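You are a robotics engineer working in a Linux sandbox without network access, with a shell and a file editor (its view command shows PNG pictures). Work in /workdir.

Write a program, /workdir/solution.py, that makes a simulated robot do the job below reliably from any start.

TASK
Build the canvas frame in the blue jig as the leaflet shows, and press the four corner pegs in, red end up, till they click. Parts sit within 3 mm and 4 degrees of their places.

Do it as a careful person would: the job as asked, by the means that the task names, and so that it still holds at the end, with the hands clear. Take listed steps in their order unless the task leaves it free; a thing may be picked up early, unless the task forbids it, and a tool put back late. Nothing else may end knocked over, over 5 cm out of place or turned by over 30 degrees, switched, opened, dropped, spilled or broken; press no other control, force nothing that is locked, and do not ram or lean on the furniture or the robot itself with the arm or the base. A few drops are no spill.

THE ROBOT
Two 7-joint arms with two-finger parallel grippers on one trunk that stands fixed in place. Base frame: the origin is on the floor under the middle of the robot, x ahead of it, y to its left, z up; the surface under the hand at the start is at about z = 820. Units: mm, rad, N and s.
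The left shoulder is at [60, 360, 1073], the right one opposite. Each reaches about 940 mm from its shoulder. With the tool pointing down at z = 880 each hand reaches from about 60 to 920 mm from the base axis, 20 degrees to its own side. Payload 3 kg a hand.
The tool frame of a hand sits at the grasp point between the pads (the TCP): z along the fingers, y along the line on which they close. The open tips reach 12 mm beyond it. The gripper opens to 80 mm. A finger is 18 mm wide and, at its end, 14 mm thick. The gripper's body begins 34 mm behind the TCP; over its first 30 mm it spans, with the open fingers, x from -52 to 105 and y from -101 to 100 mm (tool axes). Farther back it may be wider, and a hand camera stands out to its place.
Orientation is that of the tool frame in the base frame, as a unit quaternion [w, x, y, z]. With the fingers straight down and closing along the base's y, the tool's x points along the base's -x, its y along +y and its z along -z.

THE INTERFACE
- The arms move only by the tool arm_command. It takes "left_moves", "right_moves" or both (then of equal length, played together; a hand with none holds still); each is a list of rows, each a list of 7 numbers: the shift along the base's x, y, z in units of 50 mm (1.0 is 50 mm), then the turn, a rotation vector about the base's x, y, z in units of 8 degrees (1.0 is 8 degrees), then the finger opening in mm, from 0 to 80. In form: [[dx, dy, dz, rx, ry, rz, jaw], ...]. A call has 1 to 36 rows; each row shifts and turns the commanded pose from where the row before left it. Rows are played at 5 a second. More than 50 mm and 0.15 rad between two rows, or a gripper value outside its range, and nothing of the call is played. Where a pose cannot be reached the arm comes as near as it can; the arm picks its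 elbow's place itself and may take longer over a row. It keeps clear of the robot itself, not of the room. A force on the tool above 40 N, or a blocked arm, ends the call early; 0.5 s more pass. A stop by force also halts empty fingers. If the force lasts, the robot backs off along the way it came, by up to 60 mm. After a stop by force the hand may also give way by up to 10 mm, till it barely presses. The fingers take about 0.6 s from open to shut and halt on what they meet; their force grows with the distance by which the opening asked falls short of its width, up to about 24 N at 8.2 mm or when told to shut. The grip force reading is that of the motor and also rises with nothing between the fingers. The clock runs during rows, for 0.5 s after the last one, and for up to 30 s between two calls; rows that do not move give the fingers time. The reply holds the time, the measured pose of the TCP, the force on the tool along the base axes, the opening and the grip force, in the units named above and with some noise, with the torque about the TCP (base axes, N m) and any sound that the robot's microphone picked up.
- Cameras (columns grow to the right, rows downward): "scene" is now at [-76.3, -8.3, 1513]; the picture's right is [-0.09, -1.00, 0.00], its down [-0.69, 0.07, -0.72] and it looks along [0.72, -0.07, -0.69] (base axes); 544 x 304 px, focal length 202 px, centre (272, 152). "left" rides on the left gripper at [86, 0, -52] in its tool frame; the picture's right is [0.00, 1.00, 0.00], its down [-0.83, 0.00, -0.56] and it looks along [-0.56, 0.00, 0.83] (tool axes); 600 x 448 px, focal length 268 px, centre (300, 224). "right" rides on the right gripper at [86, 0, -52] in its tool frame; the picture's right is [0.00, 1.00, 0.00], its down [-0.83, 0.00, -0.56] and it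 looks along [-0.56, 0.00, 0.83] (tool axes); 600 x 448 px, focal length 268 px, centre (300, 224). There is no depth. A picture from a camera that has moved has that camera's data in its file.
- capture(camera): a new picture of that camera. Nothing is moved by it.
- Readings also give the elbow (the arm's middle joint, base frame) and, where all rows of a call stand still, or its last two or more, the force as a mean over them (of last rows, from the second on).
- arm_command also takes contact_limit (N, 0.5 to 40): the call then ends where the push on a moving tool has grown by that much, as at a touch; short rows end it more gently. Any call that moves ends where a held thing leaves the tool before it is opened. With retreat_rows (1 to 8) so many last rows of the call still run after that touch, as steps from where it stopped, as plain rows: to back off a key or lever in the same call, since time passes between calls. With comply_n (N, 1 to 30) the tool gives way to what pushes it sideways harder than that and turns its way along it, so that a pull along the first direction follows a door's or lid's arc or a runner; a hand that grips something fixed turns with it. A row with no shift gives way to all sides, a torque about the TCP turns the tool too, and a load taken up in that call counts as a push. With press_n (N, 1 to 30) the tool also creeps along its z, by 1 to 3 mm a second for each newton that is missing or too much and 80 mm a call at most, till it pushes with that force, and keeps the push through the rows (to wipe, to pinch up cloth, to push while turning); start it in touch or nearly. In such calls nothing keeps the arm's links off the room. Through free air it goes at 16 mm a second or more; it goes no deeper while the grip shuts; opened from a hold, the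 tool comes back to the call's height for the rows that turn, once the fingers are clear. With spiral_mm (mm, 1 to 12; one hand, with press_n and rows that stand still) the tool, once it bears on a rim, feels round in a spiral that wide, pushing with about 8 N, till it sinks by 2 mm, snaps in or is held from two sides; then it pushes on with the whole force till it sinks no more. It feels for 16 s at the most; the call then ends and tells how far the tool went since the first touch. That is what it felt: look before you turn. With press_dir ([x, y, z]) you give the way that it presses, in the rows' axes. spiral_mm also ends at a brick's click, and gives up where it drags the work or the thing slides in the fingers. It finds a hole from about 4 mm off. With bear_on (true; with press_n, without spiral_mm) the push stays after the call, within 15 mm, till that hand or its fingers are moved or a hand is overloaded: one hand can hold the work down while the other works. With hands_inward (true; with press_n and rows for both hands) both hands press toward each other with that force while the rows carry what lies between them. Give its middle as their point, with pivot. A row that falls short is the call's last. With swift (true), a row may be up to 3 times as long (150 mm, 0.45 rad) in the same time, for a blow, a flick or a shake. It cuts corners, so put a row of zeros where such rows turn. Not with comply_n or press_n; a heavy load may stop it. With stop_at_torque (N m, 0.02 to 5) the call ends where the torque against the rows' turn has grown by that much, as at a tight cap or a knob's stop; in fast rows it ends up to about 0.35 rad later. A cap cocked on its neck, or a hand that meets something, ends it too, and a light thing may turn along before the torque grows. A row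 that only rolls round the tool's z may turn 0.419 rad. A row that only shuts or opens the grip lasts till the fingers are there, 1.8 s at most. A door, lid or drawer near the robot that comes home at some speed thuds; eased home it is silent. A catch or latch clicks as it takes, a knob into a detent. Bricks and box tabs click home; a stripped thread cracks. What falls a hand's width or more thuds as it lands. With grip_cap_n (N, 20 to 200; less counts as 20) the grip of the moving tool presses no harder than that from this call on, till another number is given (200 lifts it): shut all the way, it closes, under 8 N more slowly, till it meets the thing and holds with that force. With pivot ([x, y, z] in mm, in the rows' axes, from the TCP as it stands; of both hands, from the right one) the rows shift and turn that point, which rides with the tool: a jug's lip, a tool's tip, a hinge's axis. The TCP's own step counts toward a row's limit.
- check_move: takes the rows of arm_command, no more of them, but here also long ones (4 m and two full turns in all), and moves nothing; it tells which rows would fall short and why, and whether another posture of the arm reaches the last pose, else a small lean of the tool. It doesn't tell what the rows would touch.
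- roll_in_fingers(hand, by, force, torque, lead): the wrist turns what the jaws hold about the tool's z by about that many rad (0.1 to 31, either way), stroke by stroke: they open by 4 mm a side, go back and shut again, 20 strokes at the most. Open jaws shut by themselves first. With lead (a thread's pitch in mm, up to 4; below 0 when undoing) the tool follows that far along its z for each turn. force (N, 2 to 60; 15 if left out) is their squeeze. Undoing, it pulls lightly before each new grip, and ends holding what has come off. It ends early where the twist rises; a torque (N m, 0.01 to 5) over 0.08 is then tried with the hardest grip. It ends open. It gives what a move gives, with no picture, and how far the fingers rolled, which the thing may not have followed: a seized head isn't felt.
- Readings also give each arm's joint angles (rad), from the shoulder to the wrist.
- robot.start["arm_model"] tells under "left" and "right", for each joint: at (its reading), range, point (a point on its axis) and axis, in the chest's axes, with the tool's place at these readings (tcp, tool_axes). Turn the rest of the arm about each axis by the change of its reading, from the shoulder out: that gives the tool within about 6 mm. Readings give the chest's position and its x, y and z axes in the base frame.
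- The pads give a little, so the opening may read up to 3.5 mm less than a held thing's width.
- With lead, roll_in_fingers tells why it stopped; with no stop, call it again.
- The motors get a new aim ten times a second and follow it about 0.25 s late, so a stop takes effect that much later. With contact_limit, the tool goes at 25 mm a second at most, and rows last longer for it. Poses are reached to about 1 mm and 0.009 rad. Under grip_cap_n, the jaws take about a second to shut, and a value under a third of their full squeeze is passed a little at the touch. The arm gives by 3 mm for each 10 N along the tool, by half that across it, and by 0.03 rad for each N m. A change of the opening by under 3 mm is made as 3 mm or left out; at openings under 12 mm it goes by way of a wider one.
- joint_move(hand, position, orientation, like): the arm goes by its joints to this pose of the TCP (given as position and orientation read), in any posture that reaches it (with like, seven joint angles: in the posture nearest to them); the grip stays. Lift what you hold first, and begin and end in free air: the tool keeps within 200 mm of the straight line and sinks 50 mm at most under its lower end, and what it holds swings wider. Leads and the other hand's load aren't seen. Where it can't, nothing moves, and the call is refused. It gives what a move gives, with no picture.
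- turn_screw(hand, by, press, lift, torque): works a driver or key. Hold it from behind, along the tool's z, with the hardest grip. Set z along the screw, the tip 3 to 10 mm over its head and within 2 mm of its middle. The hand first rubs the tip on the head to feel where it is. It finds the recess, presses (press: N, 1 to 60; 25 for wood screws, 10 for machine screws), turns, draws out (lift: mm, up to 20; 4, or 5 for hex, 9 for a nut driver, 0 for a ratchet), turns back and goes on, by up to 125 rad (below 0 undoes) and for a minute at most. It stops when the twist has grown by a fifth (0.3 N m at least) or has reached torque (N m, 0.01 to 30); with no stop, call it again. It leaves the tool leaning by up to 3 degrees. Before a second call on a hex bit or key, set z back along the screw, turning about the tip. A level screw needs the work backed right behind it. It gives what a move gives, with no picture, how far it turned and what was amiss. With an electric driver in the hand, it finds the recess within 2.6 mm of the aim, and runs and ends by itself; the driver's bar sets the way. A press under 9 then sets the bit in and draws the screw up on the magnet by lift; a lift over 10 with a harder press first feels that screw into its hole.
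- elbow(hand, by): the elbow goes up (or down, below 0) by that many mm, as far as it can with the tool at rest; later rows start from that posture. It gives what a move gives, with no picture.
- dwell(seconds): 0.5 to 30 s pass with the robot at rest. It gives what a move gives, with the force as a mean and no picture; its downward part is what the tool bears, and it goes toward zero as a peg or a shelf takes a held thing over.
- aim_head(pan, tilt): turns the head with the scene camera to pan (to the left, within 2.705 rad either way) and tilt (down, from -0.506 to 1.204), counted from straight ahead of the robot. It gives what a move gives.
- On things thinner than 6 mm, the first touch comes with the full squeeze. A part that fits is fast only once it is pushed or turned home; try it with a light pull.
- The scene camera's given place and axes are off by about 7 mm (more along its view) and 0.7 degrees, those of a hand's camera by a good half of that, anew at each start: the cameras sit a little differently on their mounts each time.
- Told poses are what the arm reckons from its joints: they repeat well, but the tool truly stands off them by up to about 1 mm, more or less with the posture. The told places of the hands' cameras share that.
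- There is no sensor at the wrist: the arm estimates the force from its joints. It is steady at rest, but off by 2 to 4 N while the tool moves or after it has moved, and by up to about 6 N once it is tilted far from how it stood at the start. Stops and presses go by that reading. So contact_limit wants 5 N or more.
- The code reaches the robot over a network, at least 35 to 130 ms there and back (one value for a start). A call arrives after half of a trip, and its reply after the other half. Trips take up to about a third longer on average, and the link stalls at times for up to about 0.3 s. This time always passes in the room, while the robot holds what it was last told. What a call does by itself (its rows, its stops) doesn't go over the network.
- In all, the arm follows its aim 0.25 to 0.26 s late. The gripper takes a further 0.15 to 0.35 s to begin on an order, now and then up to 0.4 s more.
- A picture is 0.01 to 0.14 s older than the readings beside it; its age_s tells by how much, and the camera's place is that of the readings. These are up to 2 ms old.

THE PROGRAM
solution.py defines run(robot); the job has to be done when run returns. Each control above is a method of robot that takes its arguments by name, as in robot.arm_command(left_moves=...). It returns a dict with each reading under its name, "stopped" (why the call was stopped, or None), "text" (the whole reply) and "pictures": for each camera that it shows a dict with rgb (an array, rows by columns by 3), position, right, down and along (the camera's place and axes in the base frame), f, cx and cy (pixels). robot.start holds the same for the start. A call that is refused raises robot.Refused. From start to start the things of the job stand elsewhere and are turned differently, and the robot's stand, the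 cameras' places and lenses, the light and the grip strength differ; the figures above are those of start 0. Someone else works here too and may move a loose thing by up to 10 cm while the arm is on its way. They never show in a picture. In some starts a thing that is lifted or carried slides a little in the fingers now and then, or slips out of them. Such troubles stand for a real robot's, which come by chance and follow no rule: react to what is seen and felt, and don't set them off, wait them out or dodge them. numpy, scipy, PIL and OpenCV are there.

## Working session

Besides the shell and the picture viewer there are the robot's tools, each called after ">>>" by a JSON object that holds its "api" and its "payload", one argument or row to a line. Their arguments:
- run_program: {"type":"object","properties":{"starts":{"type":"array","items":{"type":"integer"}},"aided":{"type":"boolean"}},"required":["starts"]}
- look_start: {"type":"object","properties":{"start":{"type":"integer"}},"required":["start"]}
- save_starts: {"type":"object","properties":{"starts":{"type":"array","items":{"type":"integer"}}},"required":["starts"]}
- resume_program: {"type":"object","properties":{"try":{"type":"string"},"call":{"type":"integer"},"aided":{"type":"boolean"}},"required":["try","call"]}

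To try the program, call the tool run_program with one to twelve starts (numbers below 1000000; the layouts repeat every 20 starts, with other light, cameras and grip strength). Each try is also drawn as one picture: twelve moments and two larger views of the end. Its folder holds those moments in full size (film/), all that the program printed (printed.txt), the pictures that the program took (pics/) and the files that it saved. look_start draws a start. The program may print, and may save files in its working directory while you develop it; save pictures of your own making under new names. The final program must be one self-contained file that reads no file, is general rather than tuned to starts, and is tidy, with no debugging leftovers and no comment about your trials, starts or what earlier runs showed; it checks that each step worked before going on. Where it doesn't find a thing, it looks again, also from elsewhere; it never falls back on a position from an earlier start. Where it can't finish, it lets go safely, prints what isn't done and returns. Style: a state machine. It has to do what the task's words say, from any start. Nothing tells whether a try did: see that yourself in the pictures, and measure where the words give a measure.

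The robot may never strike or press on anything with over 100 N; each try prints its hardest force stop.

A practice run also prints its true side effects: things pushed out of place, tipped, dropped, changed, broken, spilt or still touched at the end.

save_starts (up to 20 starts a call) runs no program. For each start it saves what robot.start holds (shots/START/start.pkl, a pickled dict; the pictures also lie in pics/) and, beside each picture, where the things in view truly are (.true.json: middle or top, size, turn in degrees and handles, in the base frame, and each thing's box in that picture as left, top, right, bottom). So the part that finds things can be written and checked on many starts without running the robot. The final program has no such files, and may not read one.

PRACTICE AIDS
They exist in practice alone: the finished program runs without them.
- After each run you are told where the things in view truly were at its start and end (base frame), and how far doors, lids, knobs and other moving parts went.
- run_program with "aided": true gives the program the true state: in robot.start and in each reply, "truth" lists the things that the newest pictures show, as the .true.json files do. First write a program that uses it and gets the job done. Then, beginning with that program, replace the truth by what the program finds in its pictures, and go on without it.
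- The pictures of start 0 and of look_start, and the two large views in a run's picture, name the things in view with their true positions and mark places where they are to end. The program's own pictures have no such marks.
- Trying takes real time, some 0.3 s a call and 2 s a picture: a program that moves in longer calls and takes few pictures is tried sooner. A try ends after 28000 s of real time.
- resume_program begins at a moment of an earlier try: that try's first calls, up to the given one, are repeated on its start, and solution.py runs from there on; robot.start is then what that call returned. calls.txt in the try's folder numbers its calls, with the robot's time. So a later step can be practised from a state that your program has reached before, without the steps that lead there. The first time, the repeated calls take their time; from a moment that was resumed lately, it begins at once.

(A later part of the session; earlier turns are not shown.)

```bash
cd /workdir; ls -R runs | head -70; head -c 5000 runs/003_start4/printed.txt; head -20 runs/003_start4/calls.txt
```

```text
runs:
002_start4
003_start4

runs/002_start4:
pics

runs/002_start4/pics:
000_left.json
000_left.png
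000_right.json
000_right.png
000_scene.json
000_scene.png

runs/003_start4:
calls.txt
film
film.png
log.pkl
pics
printed.txt
solution.py

runs/003_start4/film:
00_0s.png
01_5s.png
02_12s.png
03_12s.png
04_17s.png
05_22s.png
06_29s.png
07_34s.png
08_39s.png
09_39s.png
10_45s.png
11_48s.png

runs/003_start4/pics:
000_left.json
000_left.png
000_right.json
000_right.png
000_scene.json
000_scene.png
002_right.json
002_right.png
004_left.json
004_left.png
007_left.json
007_left.png
009_left.json
009_left.png
011_left.json
011_left.png
014_left.json
014_left.png
016_left.json
016_left.png
018_left.json
018_left.png
021_left.json
021_left.png
023_left.json
023_left.png
026_left.json
026_left.png
028_left.json
028_left.png
030_left.json
[{'name': 'squaring jig', 'centre': [571.0, -100.0, 855.0], 'size': [264.0, 204.0, 19.0], 'yaw': -90.0, 'tilt': 0, 'foot_top_z': [846.0, 865.0]}, {'name': 'long frame bar', 'centre': [493.0, 168.0, 855.0], 'size': [240.0, 32.0, 18.0], 'yaw': -90.0, 'tilt': 0, 'foot_top_z': [846.0, 864.0]}]
go right [ 500 -450 1100] err [-1.1 -0.2  0.2] ang [ 0.11 -0.11  0.11] F [1.6, 1.0, -0.3] w 80.0 None t 1.4 [] [-0.08, -0.325, -0.113, 2.34, -0.037, 1.122, -0.173]
time: 1.4
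left_position: [566.4, 186.2, 1142.2]
left_orientation: [0.0, 0.0, 1.0, 0.0]
left_force: [-2.1, -1.2, -0.5]
left_wrist_torque: [0.17, -0.21, -0.02]
left_gripper_width: 80.0
left_grip_force: 0.1
left_joint angles: [0.239, -0.079, 0.089, 1.976, 0.007, 1.244, 0.325]
left_elbow: [114.0, 338.9, 1393.9]
right_position: [498.9, -450.2, 1100.2]
right_orientation: [0.001, -0.001, 1.0, 0.001]
right_force: [1.6, 1.0, -0.3]
right_wrist_torque: [-0.05, 0.14, 0.0]
right_gripper_width: 80.0
right_grip_force: 0.1
right_joint angles: [-0.08, -0.325, -0.113, 2.34, -0.037, 1.122, -0.173]
right_elbow: [36.0, -367.0, 1399.0]
right joints allow a turn about the tool's z of: [2.269, -4.189]
chest position: [0.1, 0.2, 1073.0]
chest axes: [[1.0, 0.0, 0.0], [0.0, 1.0, -0.0001], [0.0, 0.0001, 1.0]]
dict_keys(['stopped', 'text', 'time', 'left_position', 'left_orientation', 'left_force', 'left_wrist_torque', 'left_gripper_width', 'left_grip_force', 'left_joint angles', 'left_elbow', 'right_position', 'right_orientation', 'right_force', 'right_wrist_torque', 'right_gripper_width', 'right_grip_force', 'right_joint angles', 'right_elbow', "right joints allow a turn about the tool's z of", 'chest position', 'chest axes', 'truth', 'pictures'])
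taken
dict_keys(['stopped', 'text', 'taken', 'truth', 'pictures'])
go left [ 551.   20. 1060.] err [ 0.  -0.2 -0.3] ang [0.11 0.   0.  ] F [-2.4, -0.1, 0.4] w 80.0 None t 3.4 [] [0.386, 0.162, 0.232, 1.895, -0.042, 1.089, 0.635]
go left [ 551. -100. 1020.] err [-0.6  0.5  0.5] ang [0. 0. 0.] F [-1.2, 0.5, -1.5] w 80.0 None t 5.2 [] [0.525, 0.435, 0.271, 1.618, -0.126, 1.107, 0.827]
go left [541. -10. 930.] err [0.7 0.  0.2] ang [0. 0. 0.] F [-1.2, 0.9, -1.4] w 80.0 None t 7.0 [] [0.428, 0.354, 0.239, 1.986, -0.113, 0.812, 0.73]
go left [621. -10. 930.] err [0.3 0.4 0. ] ang [0.   0.11 0.  ] F [-2.0, 0.5, -0.3] w 80.0 None t 8.3 [] [0.405, 0.532, 0.204, 1.7, -0.129, 0.923, 0.66]
go left [ 531. -100. 1000.] err [ 0.2 -0.7  0.3] ang [-0.08  0.08 -0.16] F [-0.6, 0.5, -0.8] w 80.0 None t 11.9 [] [0.328, 0.45, 0.518, 1.702, -0.248, 1.058, -0.648]
go left [511. -40. 920.] err [-0.1  0.   0.4] ang [-0.08  0.08 -0.  ] F [-0.4, 0.2, -0.1] w 80.0 None t 13.4 [] [0.251, 0.394, 0.497, 2.004, -0.253, 0.803, -0.677]
go left [ 493.  168. 1000.] err [-0.4  0.6 -0.1] ang [-0.24  0.08 -0.  ] F [-0.8, -0.3, -1.1] w 80.0 None t 15.6 [] [-0.01, -0.14, 0.424, 2.414, 0.08, 0.857, -1.215]
go left [493. 168. 910.] err [ 0.3 -0.4 -0.7] ang [ 0.24 -0.08 -0.  ] F [-0.9, 1.5, -0.6] w 80.0 None t 17.1 [] [-0.012, 0.058, 0.426, 2.482, -0.047, 0.607, -1.117]
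go left [ 511.  168. 1000.] err [ 0.6 -0.6  0.9] ang [0. 0. 0.] F [-1.6, -0.5, -0.3] w 80.0 None t 20.7 [] [-0.017, -0.086, 0.419, 2.354, 0.047, 0.866, 0.368]
go left [568. 100. 920.] err [-0.4  0.  -0.9] ang [ 0.    0.11 -0.11] F [-2.1, 0.6, 0.1] w 80.0 None t 22.2 [] [0.059, 0.295, 0.422, 2.133, -0.176, 0.747, 0.593]
go left [651. 115. 920.] err [0.1 0.3 0.7] ang [ 0.23 -0.11  0.34] F [-1.3, 0.7, -1.7] w 80.0 None t 23.9 [] [0.031, 0.48, 0.398, 1.85, -0.244, 0.857, 0.557]
go left [651.  89. 895.] err [ 0.  -0.4 -0.1] ang [0.   0.23 0.  ] F [-0.6, 0.3, -0.5] w 80.0 None t 25.0 [] [0.08, 0.553, 0.387, 1.808, -0.269, 0.834, 0.599]
go left [ 571.  100. 1050.] err [ 0.6 -0.2  0.1] ang [-0.23 -0.23 -0.11] F [-1.5, -0.4, -1.1] w 80.0 None t 27.0 [] [0.009, 0.106, 0.475, 2.005, -0.054, 1.037, 0.506]
go left [ 521.  250. 1100.] err [ 0.2  0.1 -0.3] ang [-0.34 -0.23 -0.11] F [-2.0, 0.2, -0.2] w 80.0 None t 28.7 [] [-0.099, -0.258, 0.309, 2.265, 0.093, 1.119, 0.159]
go right [ 551. -300. 1060.] err [-0.4 -0.3  0.1] ang [0. 0. 0.] F [0.1, -1.1, -0.5] w 80.0 None t 30.6 [] [0.047, -0.145, 0.072, 2.265, 0.012, 1.021, 0.112]
go right [ 571. -290.  920.] err [-0.1  0.2  0. ] ang [0.   0.11 0.  ] F [-0.8, -0.8, -0.2] w 80.0 None t 32.4 [] [0.056, 0.133, 0.08, 2.334, -0.017, 0.675, 0.148]
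go right [ 541. -330. 1000.] err [ 0.  -0.1 -0.1] ang [0. 0. 0.] F [0.2, 1.2, -1.0] w 80.0 None t 33.9 [] [0.016, -0.103, 0.045, 2.388, 0.007, 0.857, 0.058]
go right [ 511. -290. 1000.] err [-0.1  0.7  0.5] ang [-0.08 -0.24 -0.16] F [0.5, -1.9, -0.3] w 80.0 None t 37.5 [] [0.164, -0.18, -0.009, 2.471, -0.005, 0.846, -1.407]
go right [ 511. -365.  920.] err [ 0.4 -0.3 -0.1] ang [0.41 0.08 0.16] F [-0.5, 1.3, -0.5] w 80.0 None t 39.1 [] [0.093, -0.03, -0.106, 2.552, 0.005, 0.62, -1.592]
go right [ 511. -200. 1000.] err [-0.3  0.7 -0.1] ang [-0.32  0.16  0.16] F [-0.6, -1.1, 2.2] w 80.0 None t 41.1 [] [0.253, -0.112, 0.089, 2.395, 0.009, 0.864, -1.237]
go ri1 1.4 s arm_command
2 1.5 s capture
3 3.4 s arm_command
4 3.5 s capture
5 5.2 s arm_command
6 5.4 s capture
7 7.0 s arm_command
8 7.1 s capture
9 8.3 s arm_command
10 8.4 s capture
11 11.9 s arm_command
12 12.0 s capture
13 13.4 s arm_command
14 13.5 s capture
15 15.6 s arm_command
16 15.7 s capture
17 17.1 s arm_command
18 17.2 s capture
19 20.7 s arm_command
20 20.8 s capture
```

View /workdir/runs/003_start4/film.png

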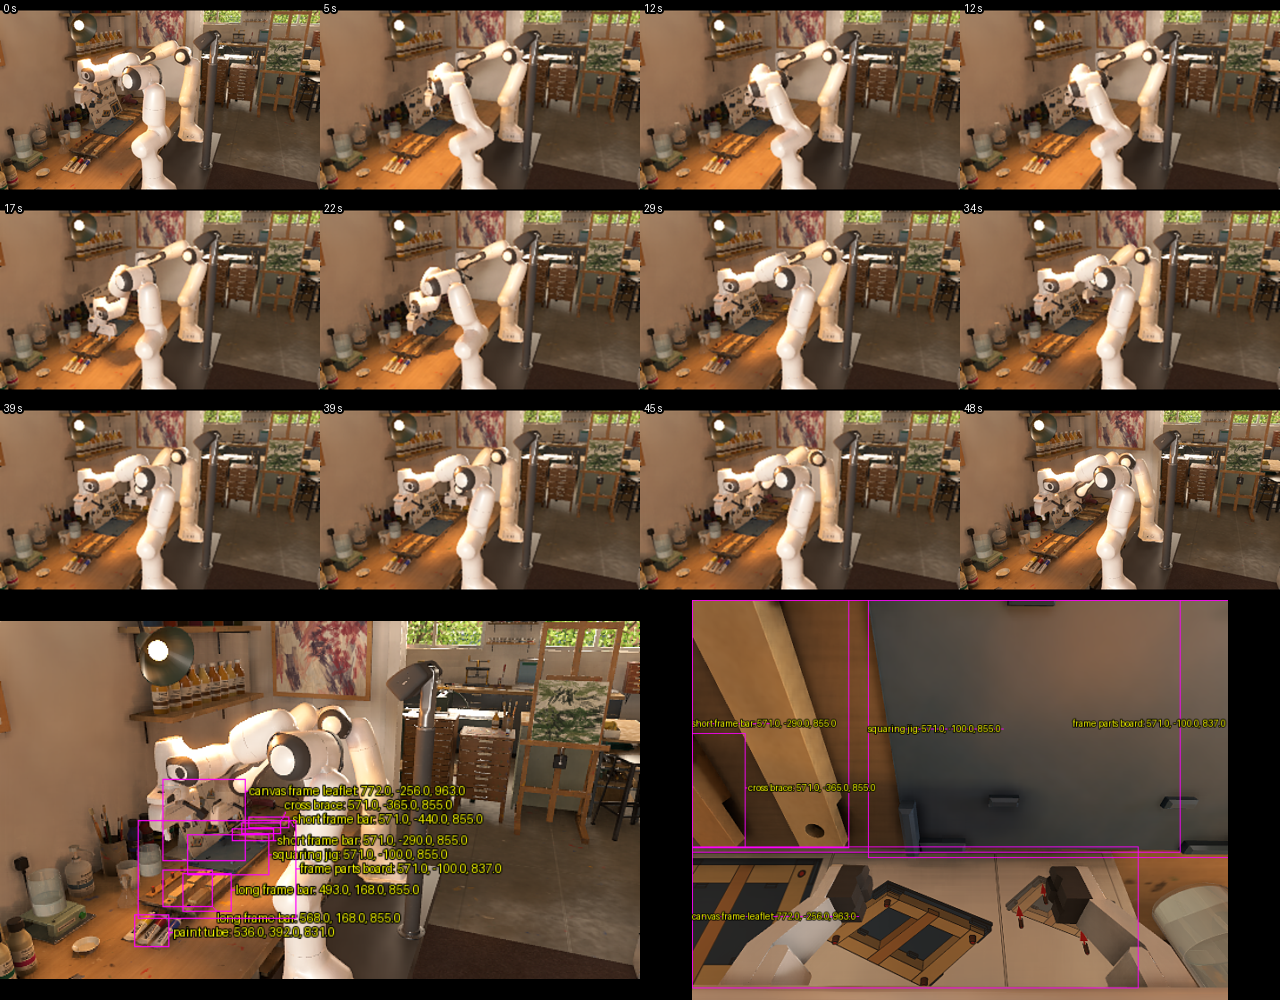

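```bash
cd /workdir; cat > dev/mont.py <<'EOF'
import sys,pickle,numpy as np,cv2
def mont(ims,cols,out,scale=1.0):
    ims=[cv2.resize(i,None,fx=scale,fy=scale,interpolation=cv2.INTER_CUBIC if scale>1 else cv2.INTER_AREA) if scale!=1 else i for i in ims]
    h=max(i.shape[0] for i in ims); w=max(i.shape[1] for i in ims)
    ims=[np.pad(i,((0,h-i.shape[0]),(0,w-i.shape[1]),(0,0))) for i in ims]
    while len(ims)%cols: ims.append(np.zeros_like(ims[0]))
    im=np.vstack([np.hstack(ims[i:i+cols]) for i in range(0,len(ims),cols)])
    cv2.imwrite(out,im[:,:,::-1])
if __name__=='__main__':
    L=pickle.load(open(sys.argv[1],'rb'))
    idx=eval(sys.argv[2]); cols=int(sys.argv[3]); sc=float(sys.argv[4])
    ims=[]
    for i in idx:
        im=np.ascontiguousarray(L[i]['pic']['rgb'][::-1,::-1])
        cv2.putText(im,f"{i} {L[i]['tag']}",(5,15),0,0.5,(0,255,0),1)
        ims.append(im)
    mont(ims,cols,'view/m.png',sc)
EOF
python3 dev/mont.py runs/003_start4/log.pkl "[2,3,4,5,6,7,8,10,12]" 3 1
```

```text
(no output)
```

View /workdir/view/m.png

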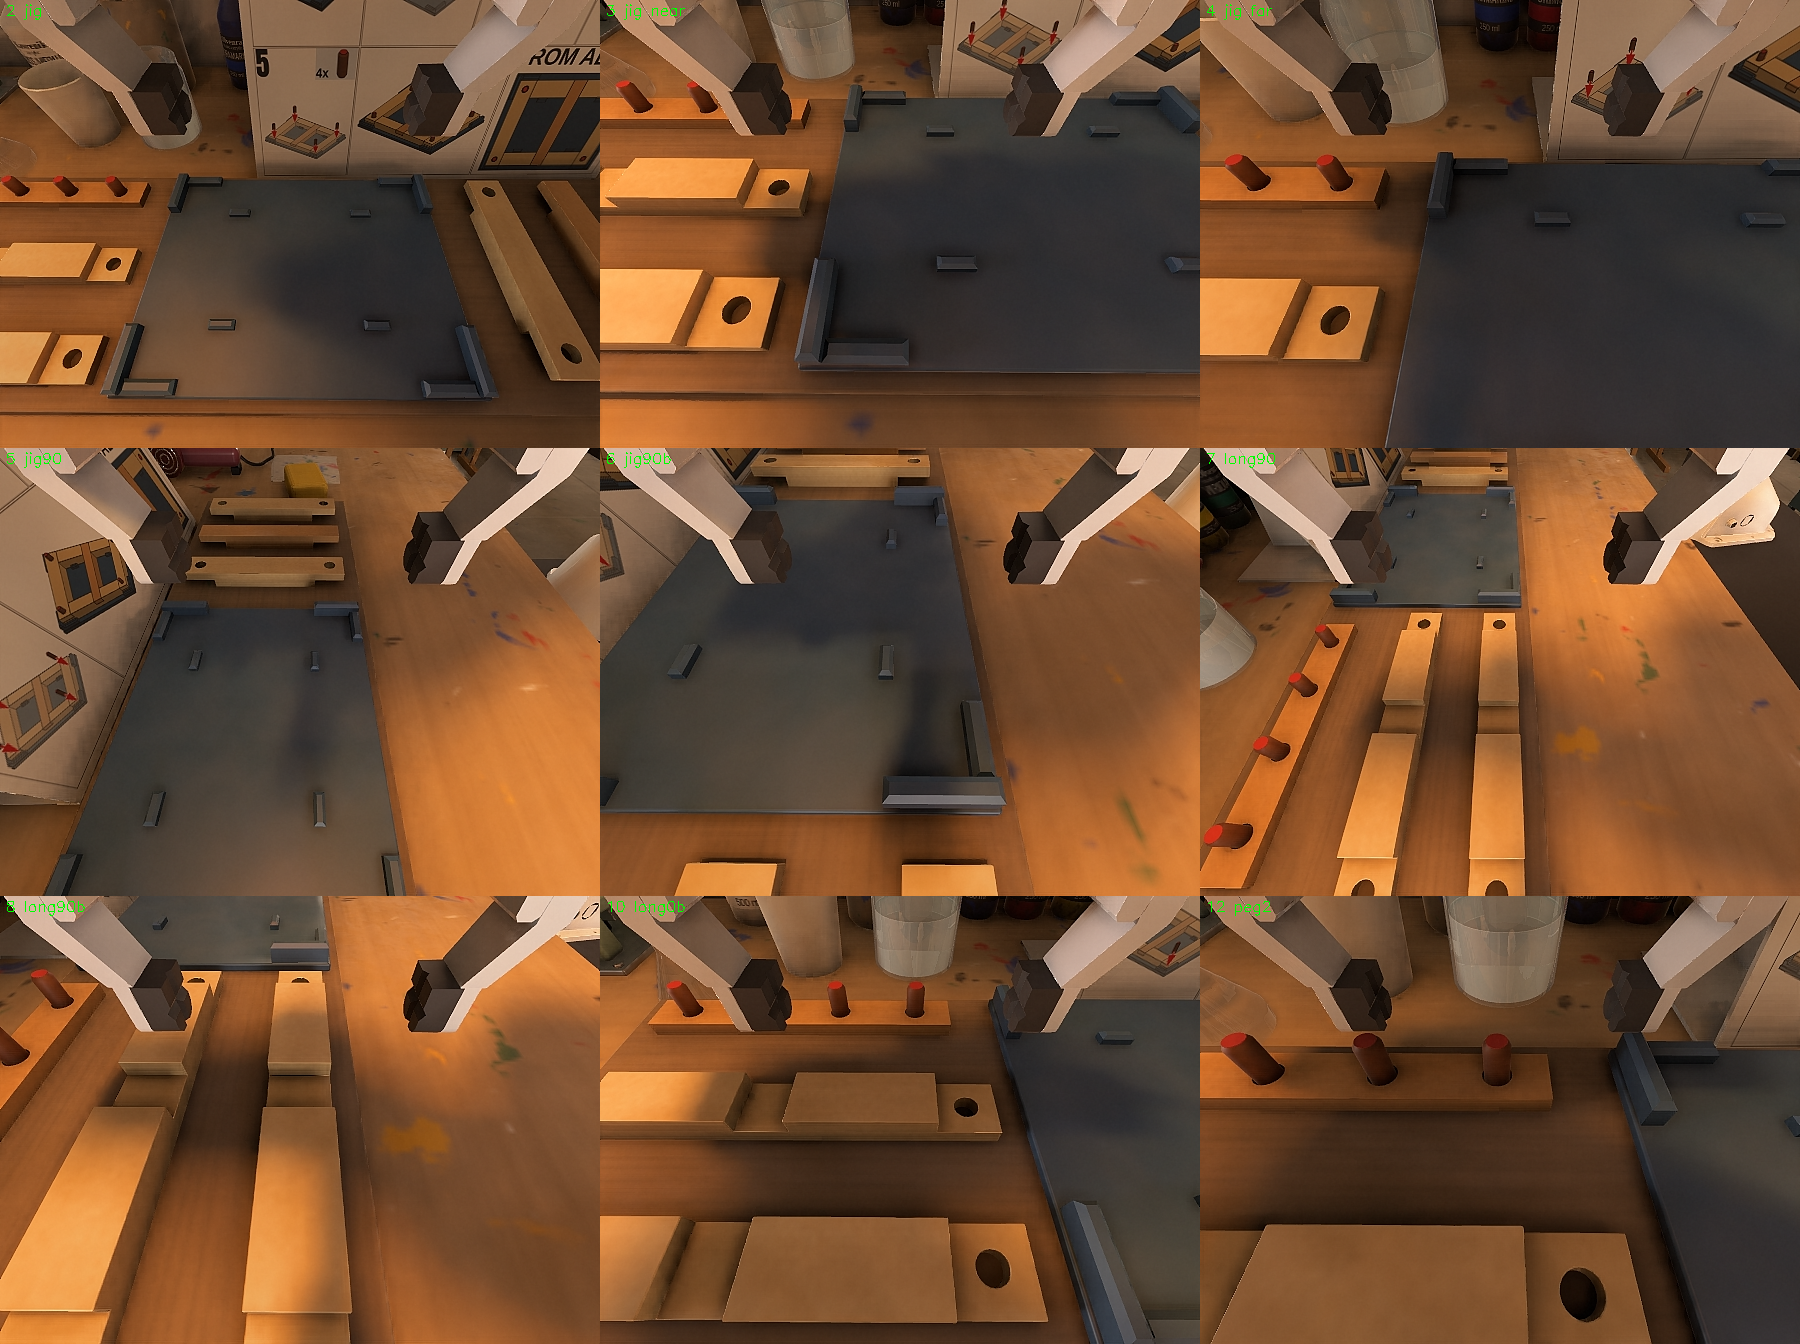

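```bash
cd /workdir; python3 - <<'EOF'
import pickle,numpy as np,cv2,sys
sys.path.insert(0,'dev')
from mont import mont
L=pickle.load(open('runs/003_start4/log.pkl','rb'))
def crop(i,x0,y0,w,h,s,g=0.6):
    im=L[i]['pic']['rgb'][::-1,::-1][y0:y0+h,x0:x0+w]
    im=(255*(im/255.)**g).astype(np.uint8)
    return cv2.resize(im,None,fx=s,fy=s,interpolation=cv2.INTER_CUBIC)
mont([crop(3,180,240,150,140,4),crop(6,270,240,150,140,4),crop(12,390,110,150,140,4),crop(12,220,110,150,140,4),crop(12,100,30,150,140,4),crop(12,380,30,150,140,4)],3,'view/m.png')
EOF
```

```text
(no output)
```

View /workdir/view/m.png

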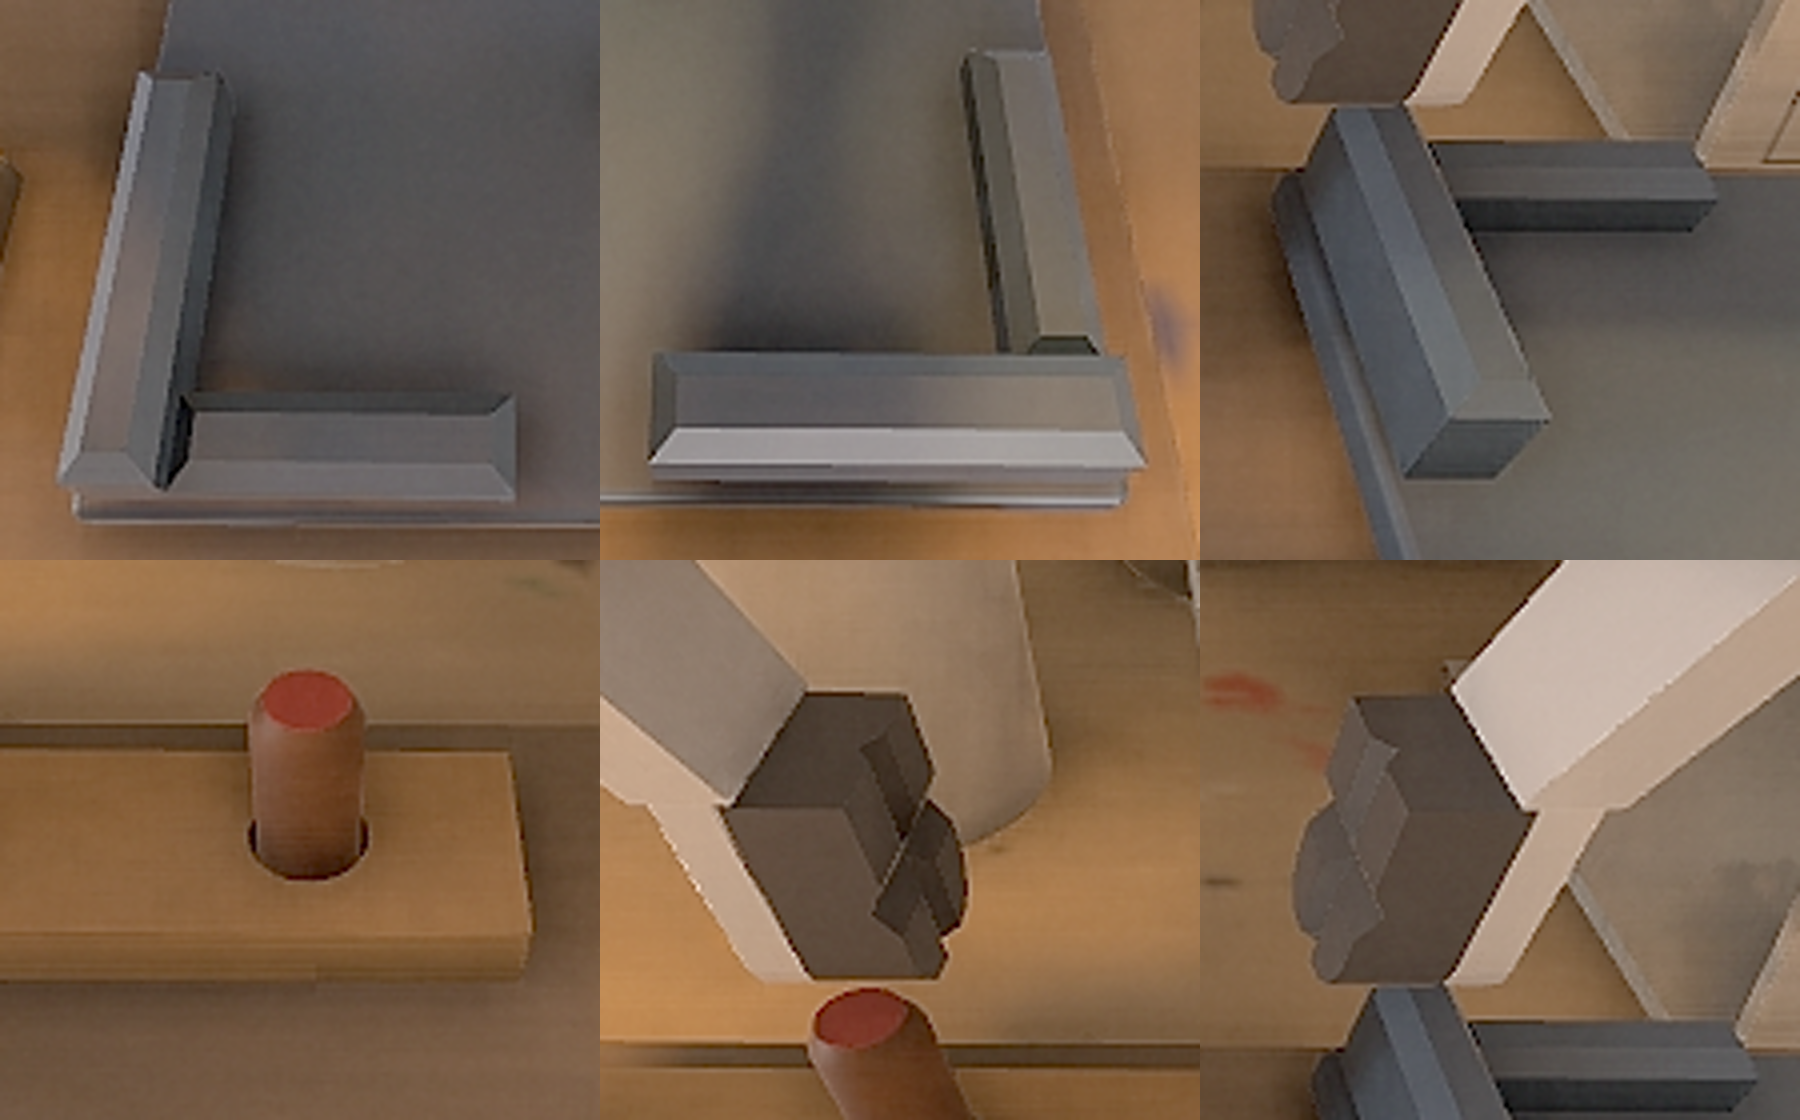

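```bash
cd /workdir; python3 - <<'EOF'
import pickle,numpy as np,cv2,sys
sys.path.insert(0,'dev')
from mont import mont
L=pickle.load(open('runs/003_start4/log.pkl','rb'))
print([(i,l['tag'],l['hand']) for i,l in enumerate(L)])
def crop(i,x0,y0,w,h,s,g=0.6):
    im=L[i]['pic']['rgb'][::-1,::-1][y0:y0+h,x0:x0+w]
    im=(255*(im/255.)**g).astype(np.uint8)
    return cv2.resize(im,None,fx=s,fy=s,interpolation=cv2.INTER_CUBIC)
mont([crop(i,0,0,600,448,1.4) for i in (14,15,18,22)],2,'view/m.png')
EOF
```

```text
[(0, 'r0', 'right'), (1, 'over', 'left'), (2, 'jig', 'left'), (3, 'jig near', 'left'), (4, 'jig far', 'left'), (5, 'jig90', 'left'), (6, 'jig90b', 'left'), (7, 'long90', 'left'), (8, 'long90b', 'left'), (9, 'long0', 'left'), (10, 'long0b', 'left'), (11, 'peg', 'left'), (12, 'peg2', 'left'), (13, 'up', 'left'), (14, 'over', 'right'), (15, 'short', 'right'), (16, 'short2', 'right'), (17, 'short90', 'right'), (18, 'short90', 'right'), (19, 'short90', 'right'), (20, 'jig', 'right'), (21, 'jig near', 'right'), (22, 'jig far', 'right')]
```

View /workdir/view/m.png

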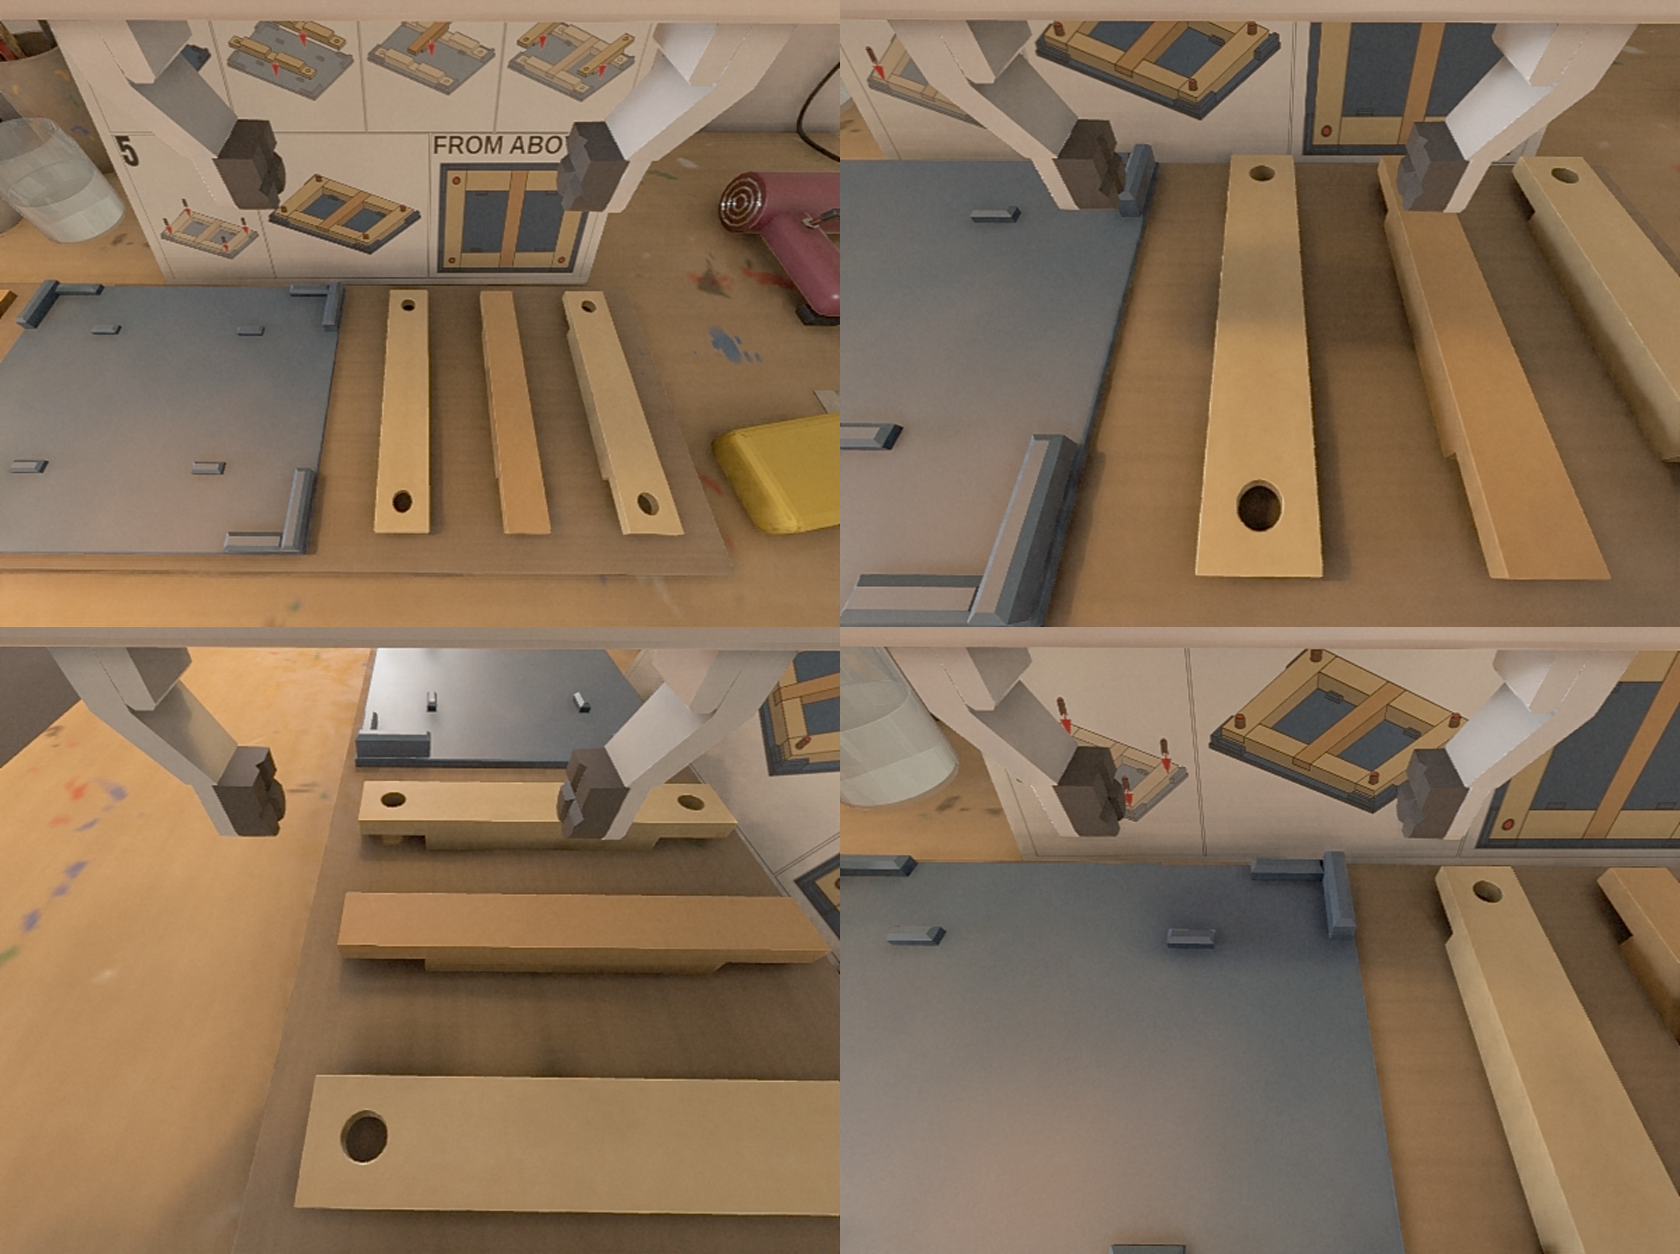

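```bash
cd /workdir; cat > dev/geo.py <<'EOF'
import numpy as np, cv2, pickle
from scipy.spatial.transform import Rotation as Rot
from scipy.ndimage import map_coordinates, gaussian_filter
from scipy.optimize import least_squares
class Cam:
    def __init__(s, pic, c=np.zeros(10)):
        R = np.array([pic['right'], pic['down'], pic['along']], float)
        u, _, vt = np.linalg.svd(R); R = u @ vt
        s.t = np.array(pic['position'], float) + R.T @ c[3:6]
        s.R = Rot.from_rotvec(c[:3] * 1e-2).as_matrix() @ R
        s.f = pic['f'] * (1 + c[6] * 1e-2); s.k = c[7] * 1e-2; s.c = np.array([pic['cx'] - .5 + c[8], pic['cy'] - .5 + c[9]])
    def proj(s, P):
        Q = (np.asarray(P, float) - s.t) @ s.R.T
        n = Q[..., :2] / np.maximum(Q[..., 2:], 1e-3)
        return n * (1 + s.k * np.minimum((n ** 2).sum(-1, keepdims=True), 4)) * s.f + s.c
    def ray(s, uv):
        d = (np.asarray(uv, float) - s.c) / s.f; n = d
        for _ in range(6): n = d / (1 + s.k * (n ** 2).sum(-1, keepdims=True))
        return np.concatenate([n, np.ones_like(n[..., :1])], -1) @ s.R
    def onz(s, uv, z):
        r = s.ray(uv); return s.t + r * ((z - s.t[2]) / r[..., 2:])
def frustum(x0, x1, y0, y1, z0, z1, ins=(0, 0, 0, 0)):
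    """convex solid, bottom rectangle and top rectangle inset by ins"""
    a, b, c, d = ins
    V = np.array([[x0, y0, z0], [x1, y0, z0], [x1, y1, z0], [x0, y1, z0], [x0 + a, y0 + c, z1], [x1 - b, y0 + c, z1], [x1 - b, y1 - d, z1], [x0 + a, y1 - d, z1]], float)
    return V
FACES = [(0, 3, 2, 1), (4, 5, 6, 7), (0, 1, 5, 4), (1, 2, 6, 5), (2, 3, 7, 6), (3, 0, 4, 7)]
def planes(V):
    N = np.array([np.cross(V[f[2]] - V[f[0]], V[f[3]] - V[f[1]]) for f in FACES]); N /= np.linalg.norm(N, axis=1, keepdims=True)
    return N, np.array([n @ V[f[0]] for n, f in zip(N, FACES)])
def hidden(P, eye, solids, shrink=0.15):
    out = np.zeros(len(P), bool)
    D = eye - P
    for N, d in solids:
        a = (d - shrink) - P @ N.T; b = D @ N.T
        with np.errstate(divide='ignore', invalid='ignore'): t = a / b
        lo = np.where(b < 0, t, 0).max(1); hi = np.where(b > 0, t, 1).min(1)
        out |= (np.maximum(lo, 0) < np.minimum(hi, 1))
    return out
EOF
python3 - <<'EOF'
import sys; sys.path.insert(0,'/workdir/dev')
from geo import *
from mont import mont
L=pickle.load(open('runs/003_start4/log.pkl','rb'))
J=np.array([571,-100,0.])
def ortho(i,z,xr,yr,s):
    c=Cam(L[i]['pic'])
    X,Y=np.meshgrid(np.arange(xr[1],xr[0],-1/s),np.arange(yr[1],yr[0],-1/s),indexing='ij')
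    uv=c.proj(np.stack([X+J[0],Y+J[1],np.full_like(X,z)],-1)).astype(np.float32)
    im=cv2.remap(L[i]['pic']['rgb'],uv[...,0],uv[...,1],cv2.INTER_CUBIC)
    im=(255*(im/255.)**0.6).astype(np.uint8)
    for x in range(int(np.ceil(xr[0]/10)*10),xr[1],10):
        r=int((xr[1]-x)*s); cv2.line(im,(0,r),(8,r),(0,255,0),1); cv2.putText(im,str(x),(10,r+4),0,0.35,(0,255,0),1)
    for y in range(int(np.ceil(yr[0]/20)*20),yr[1],20):
        r=int((yr[1]-y)*s); cv2.line(im,(r,0),(r,8),(0,255,0),1); cv2.putText(im,str(y),(r-10,20),0,0.35,(0,255,0),1)
    return im
mont([ortho(2,853,(-120,160),(-150,150),3),ortho(20,853,(-120,160),(-150,150),3)],2,'view/m.png')
EOF
```

```text
(no output)
```

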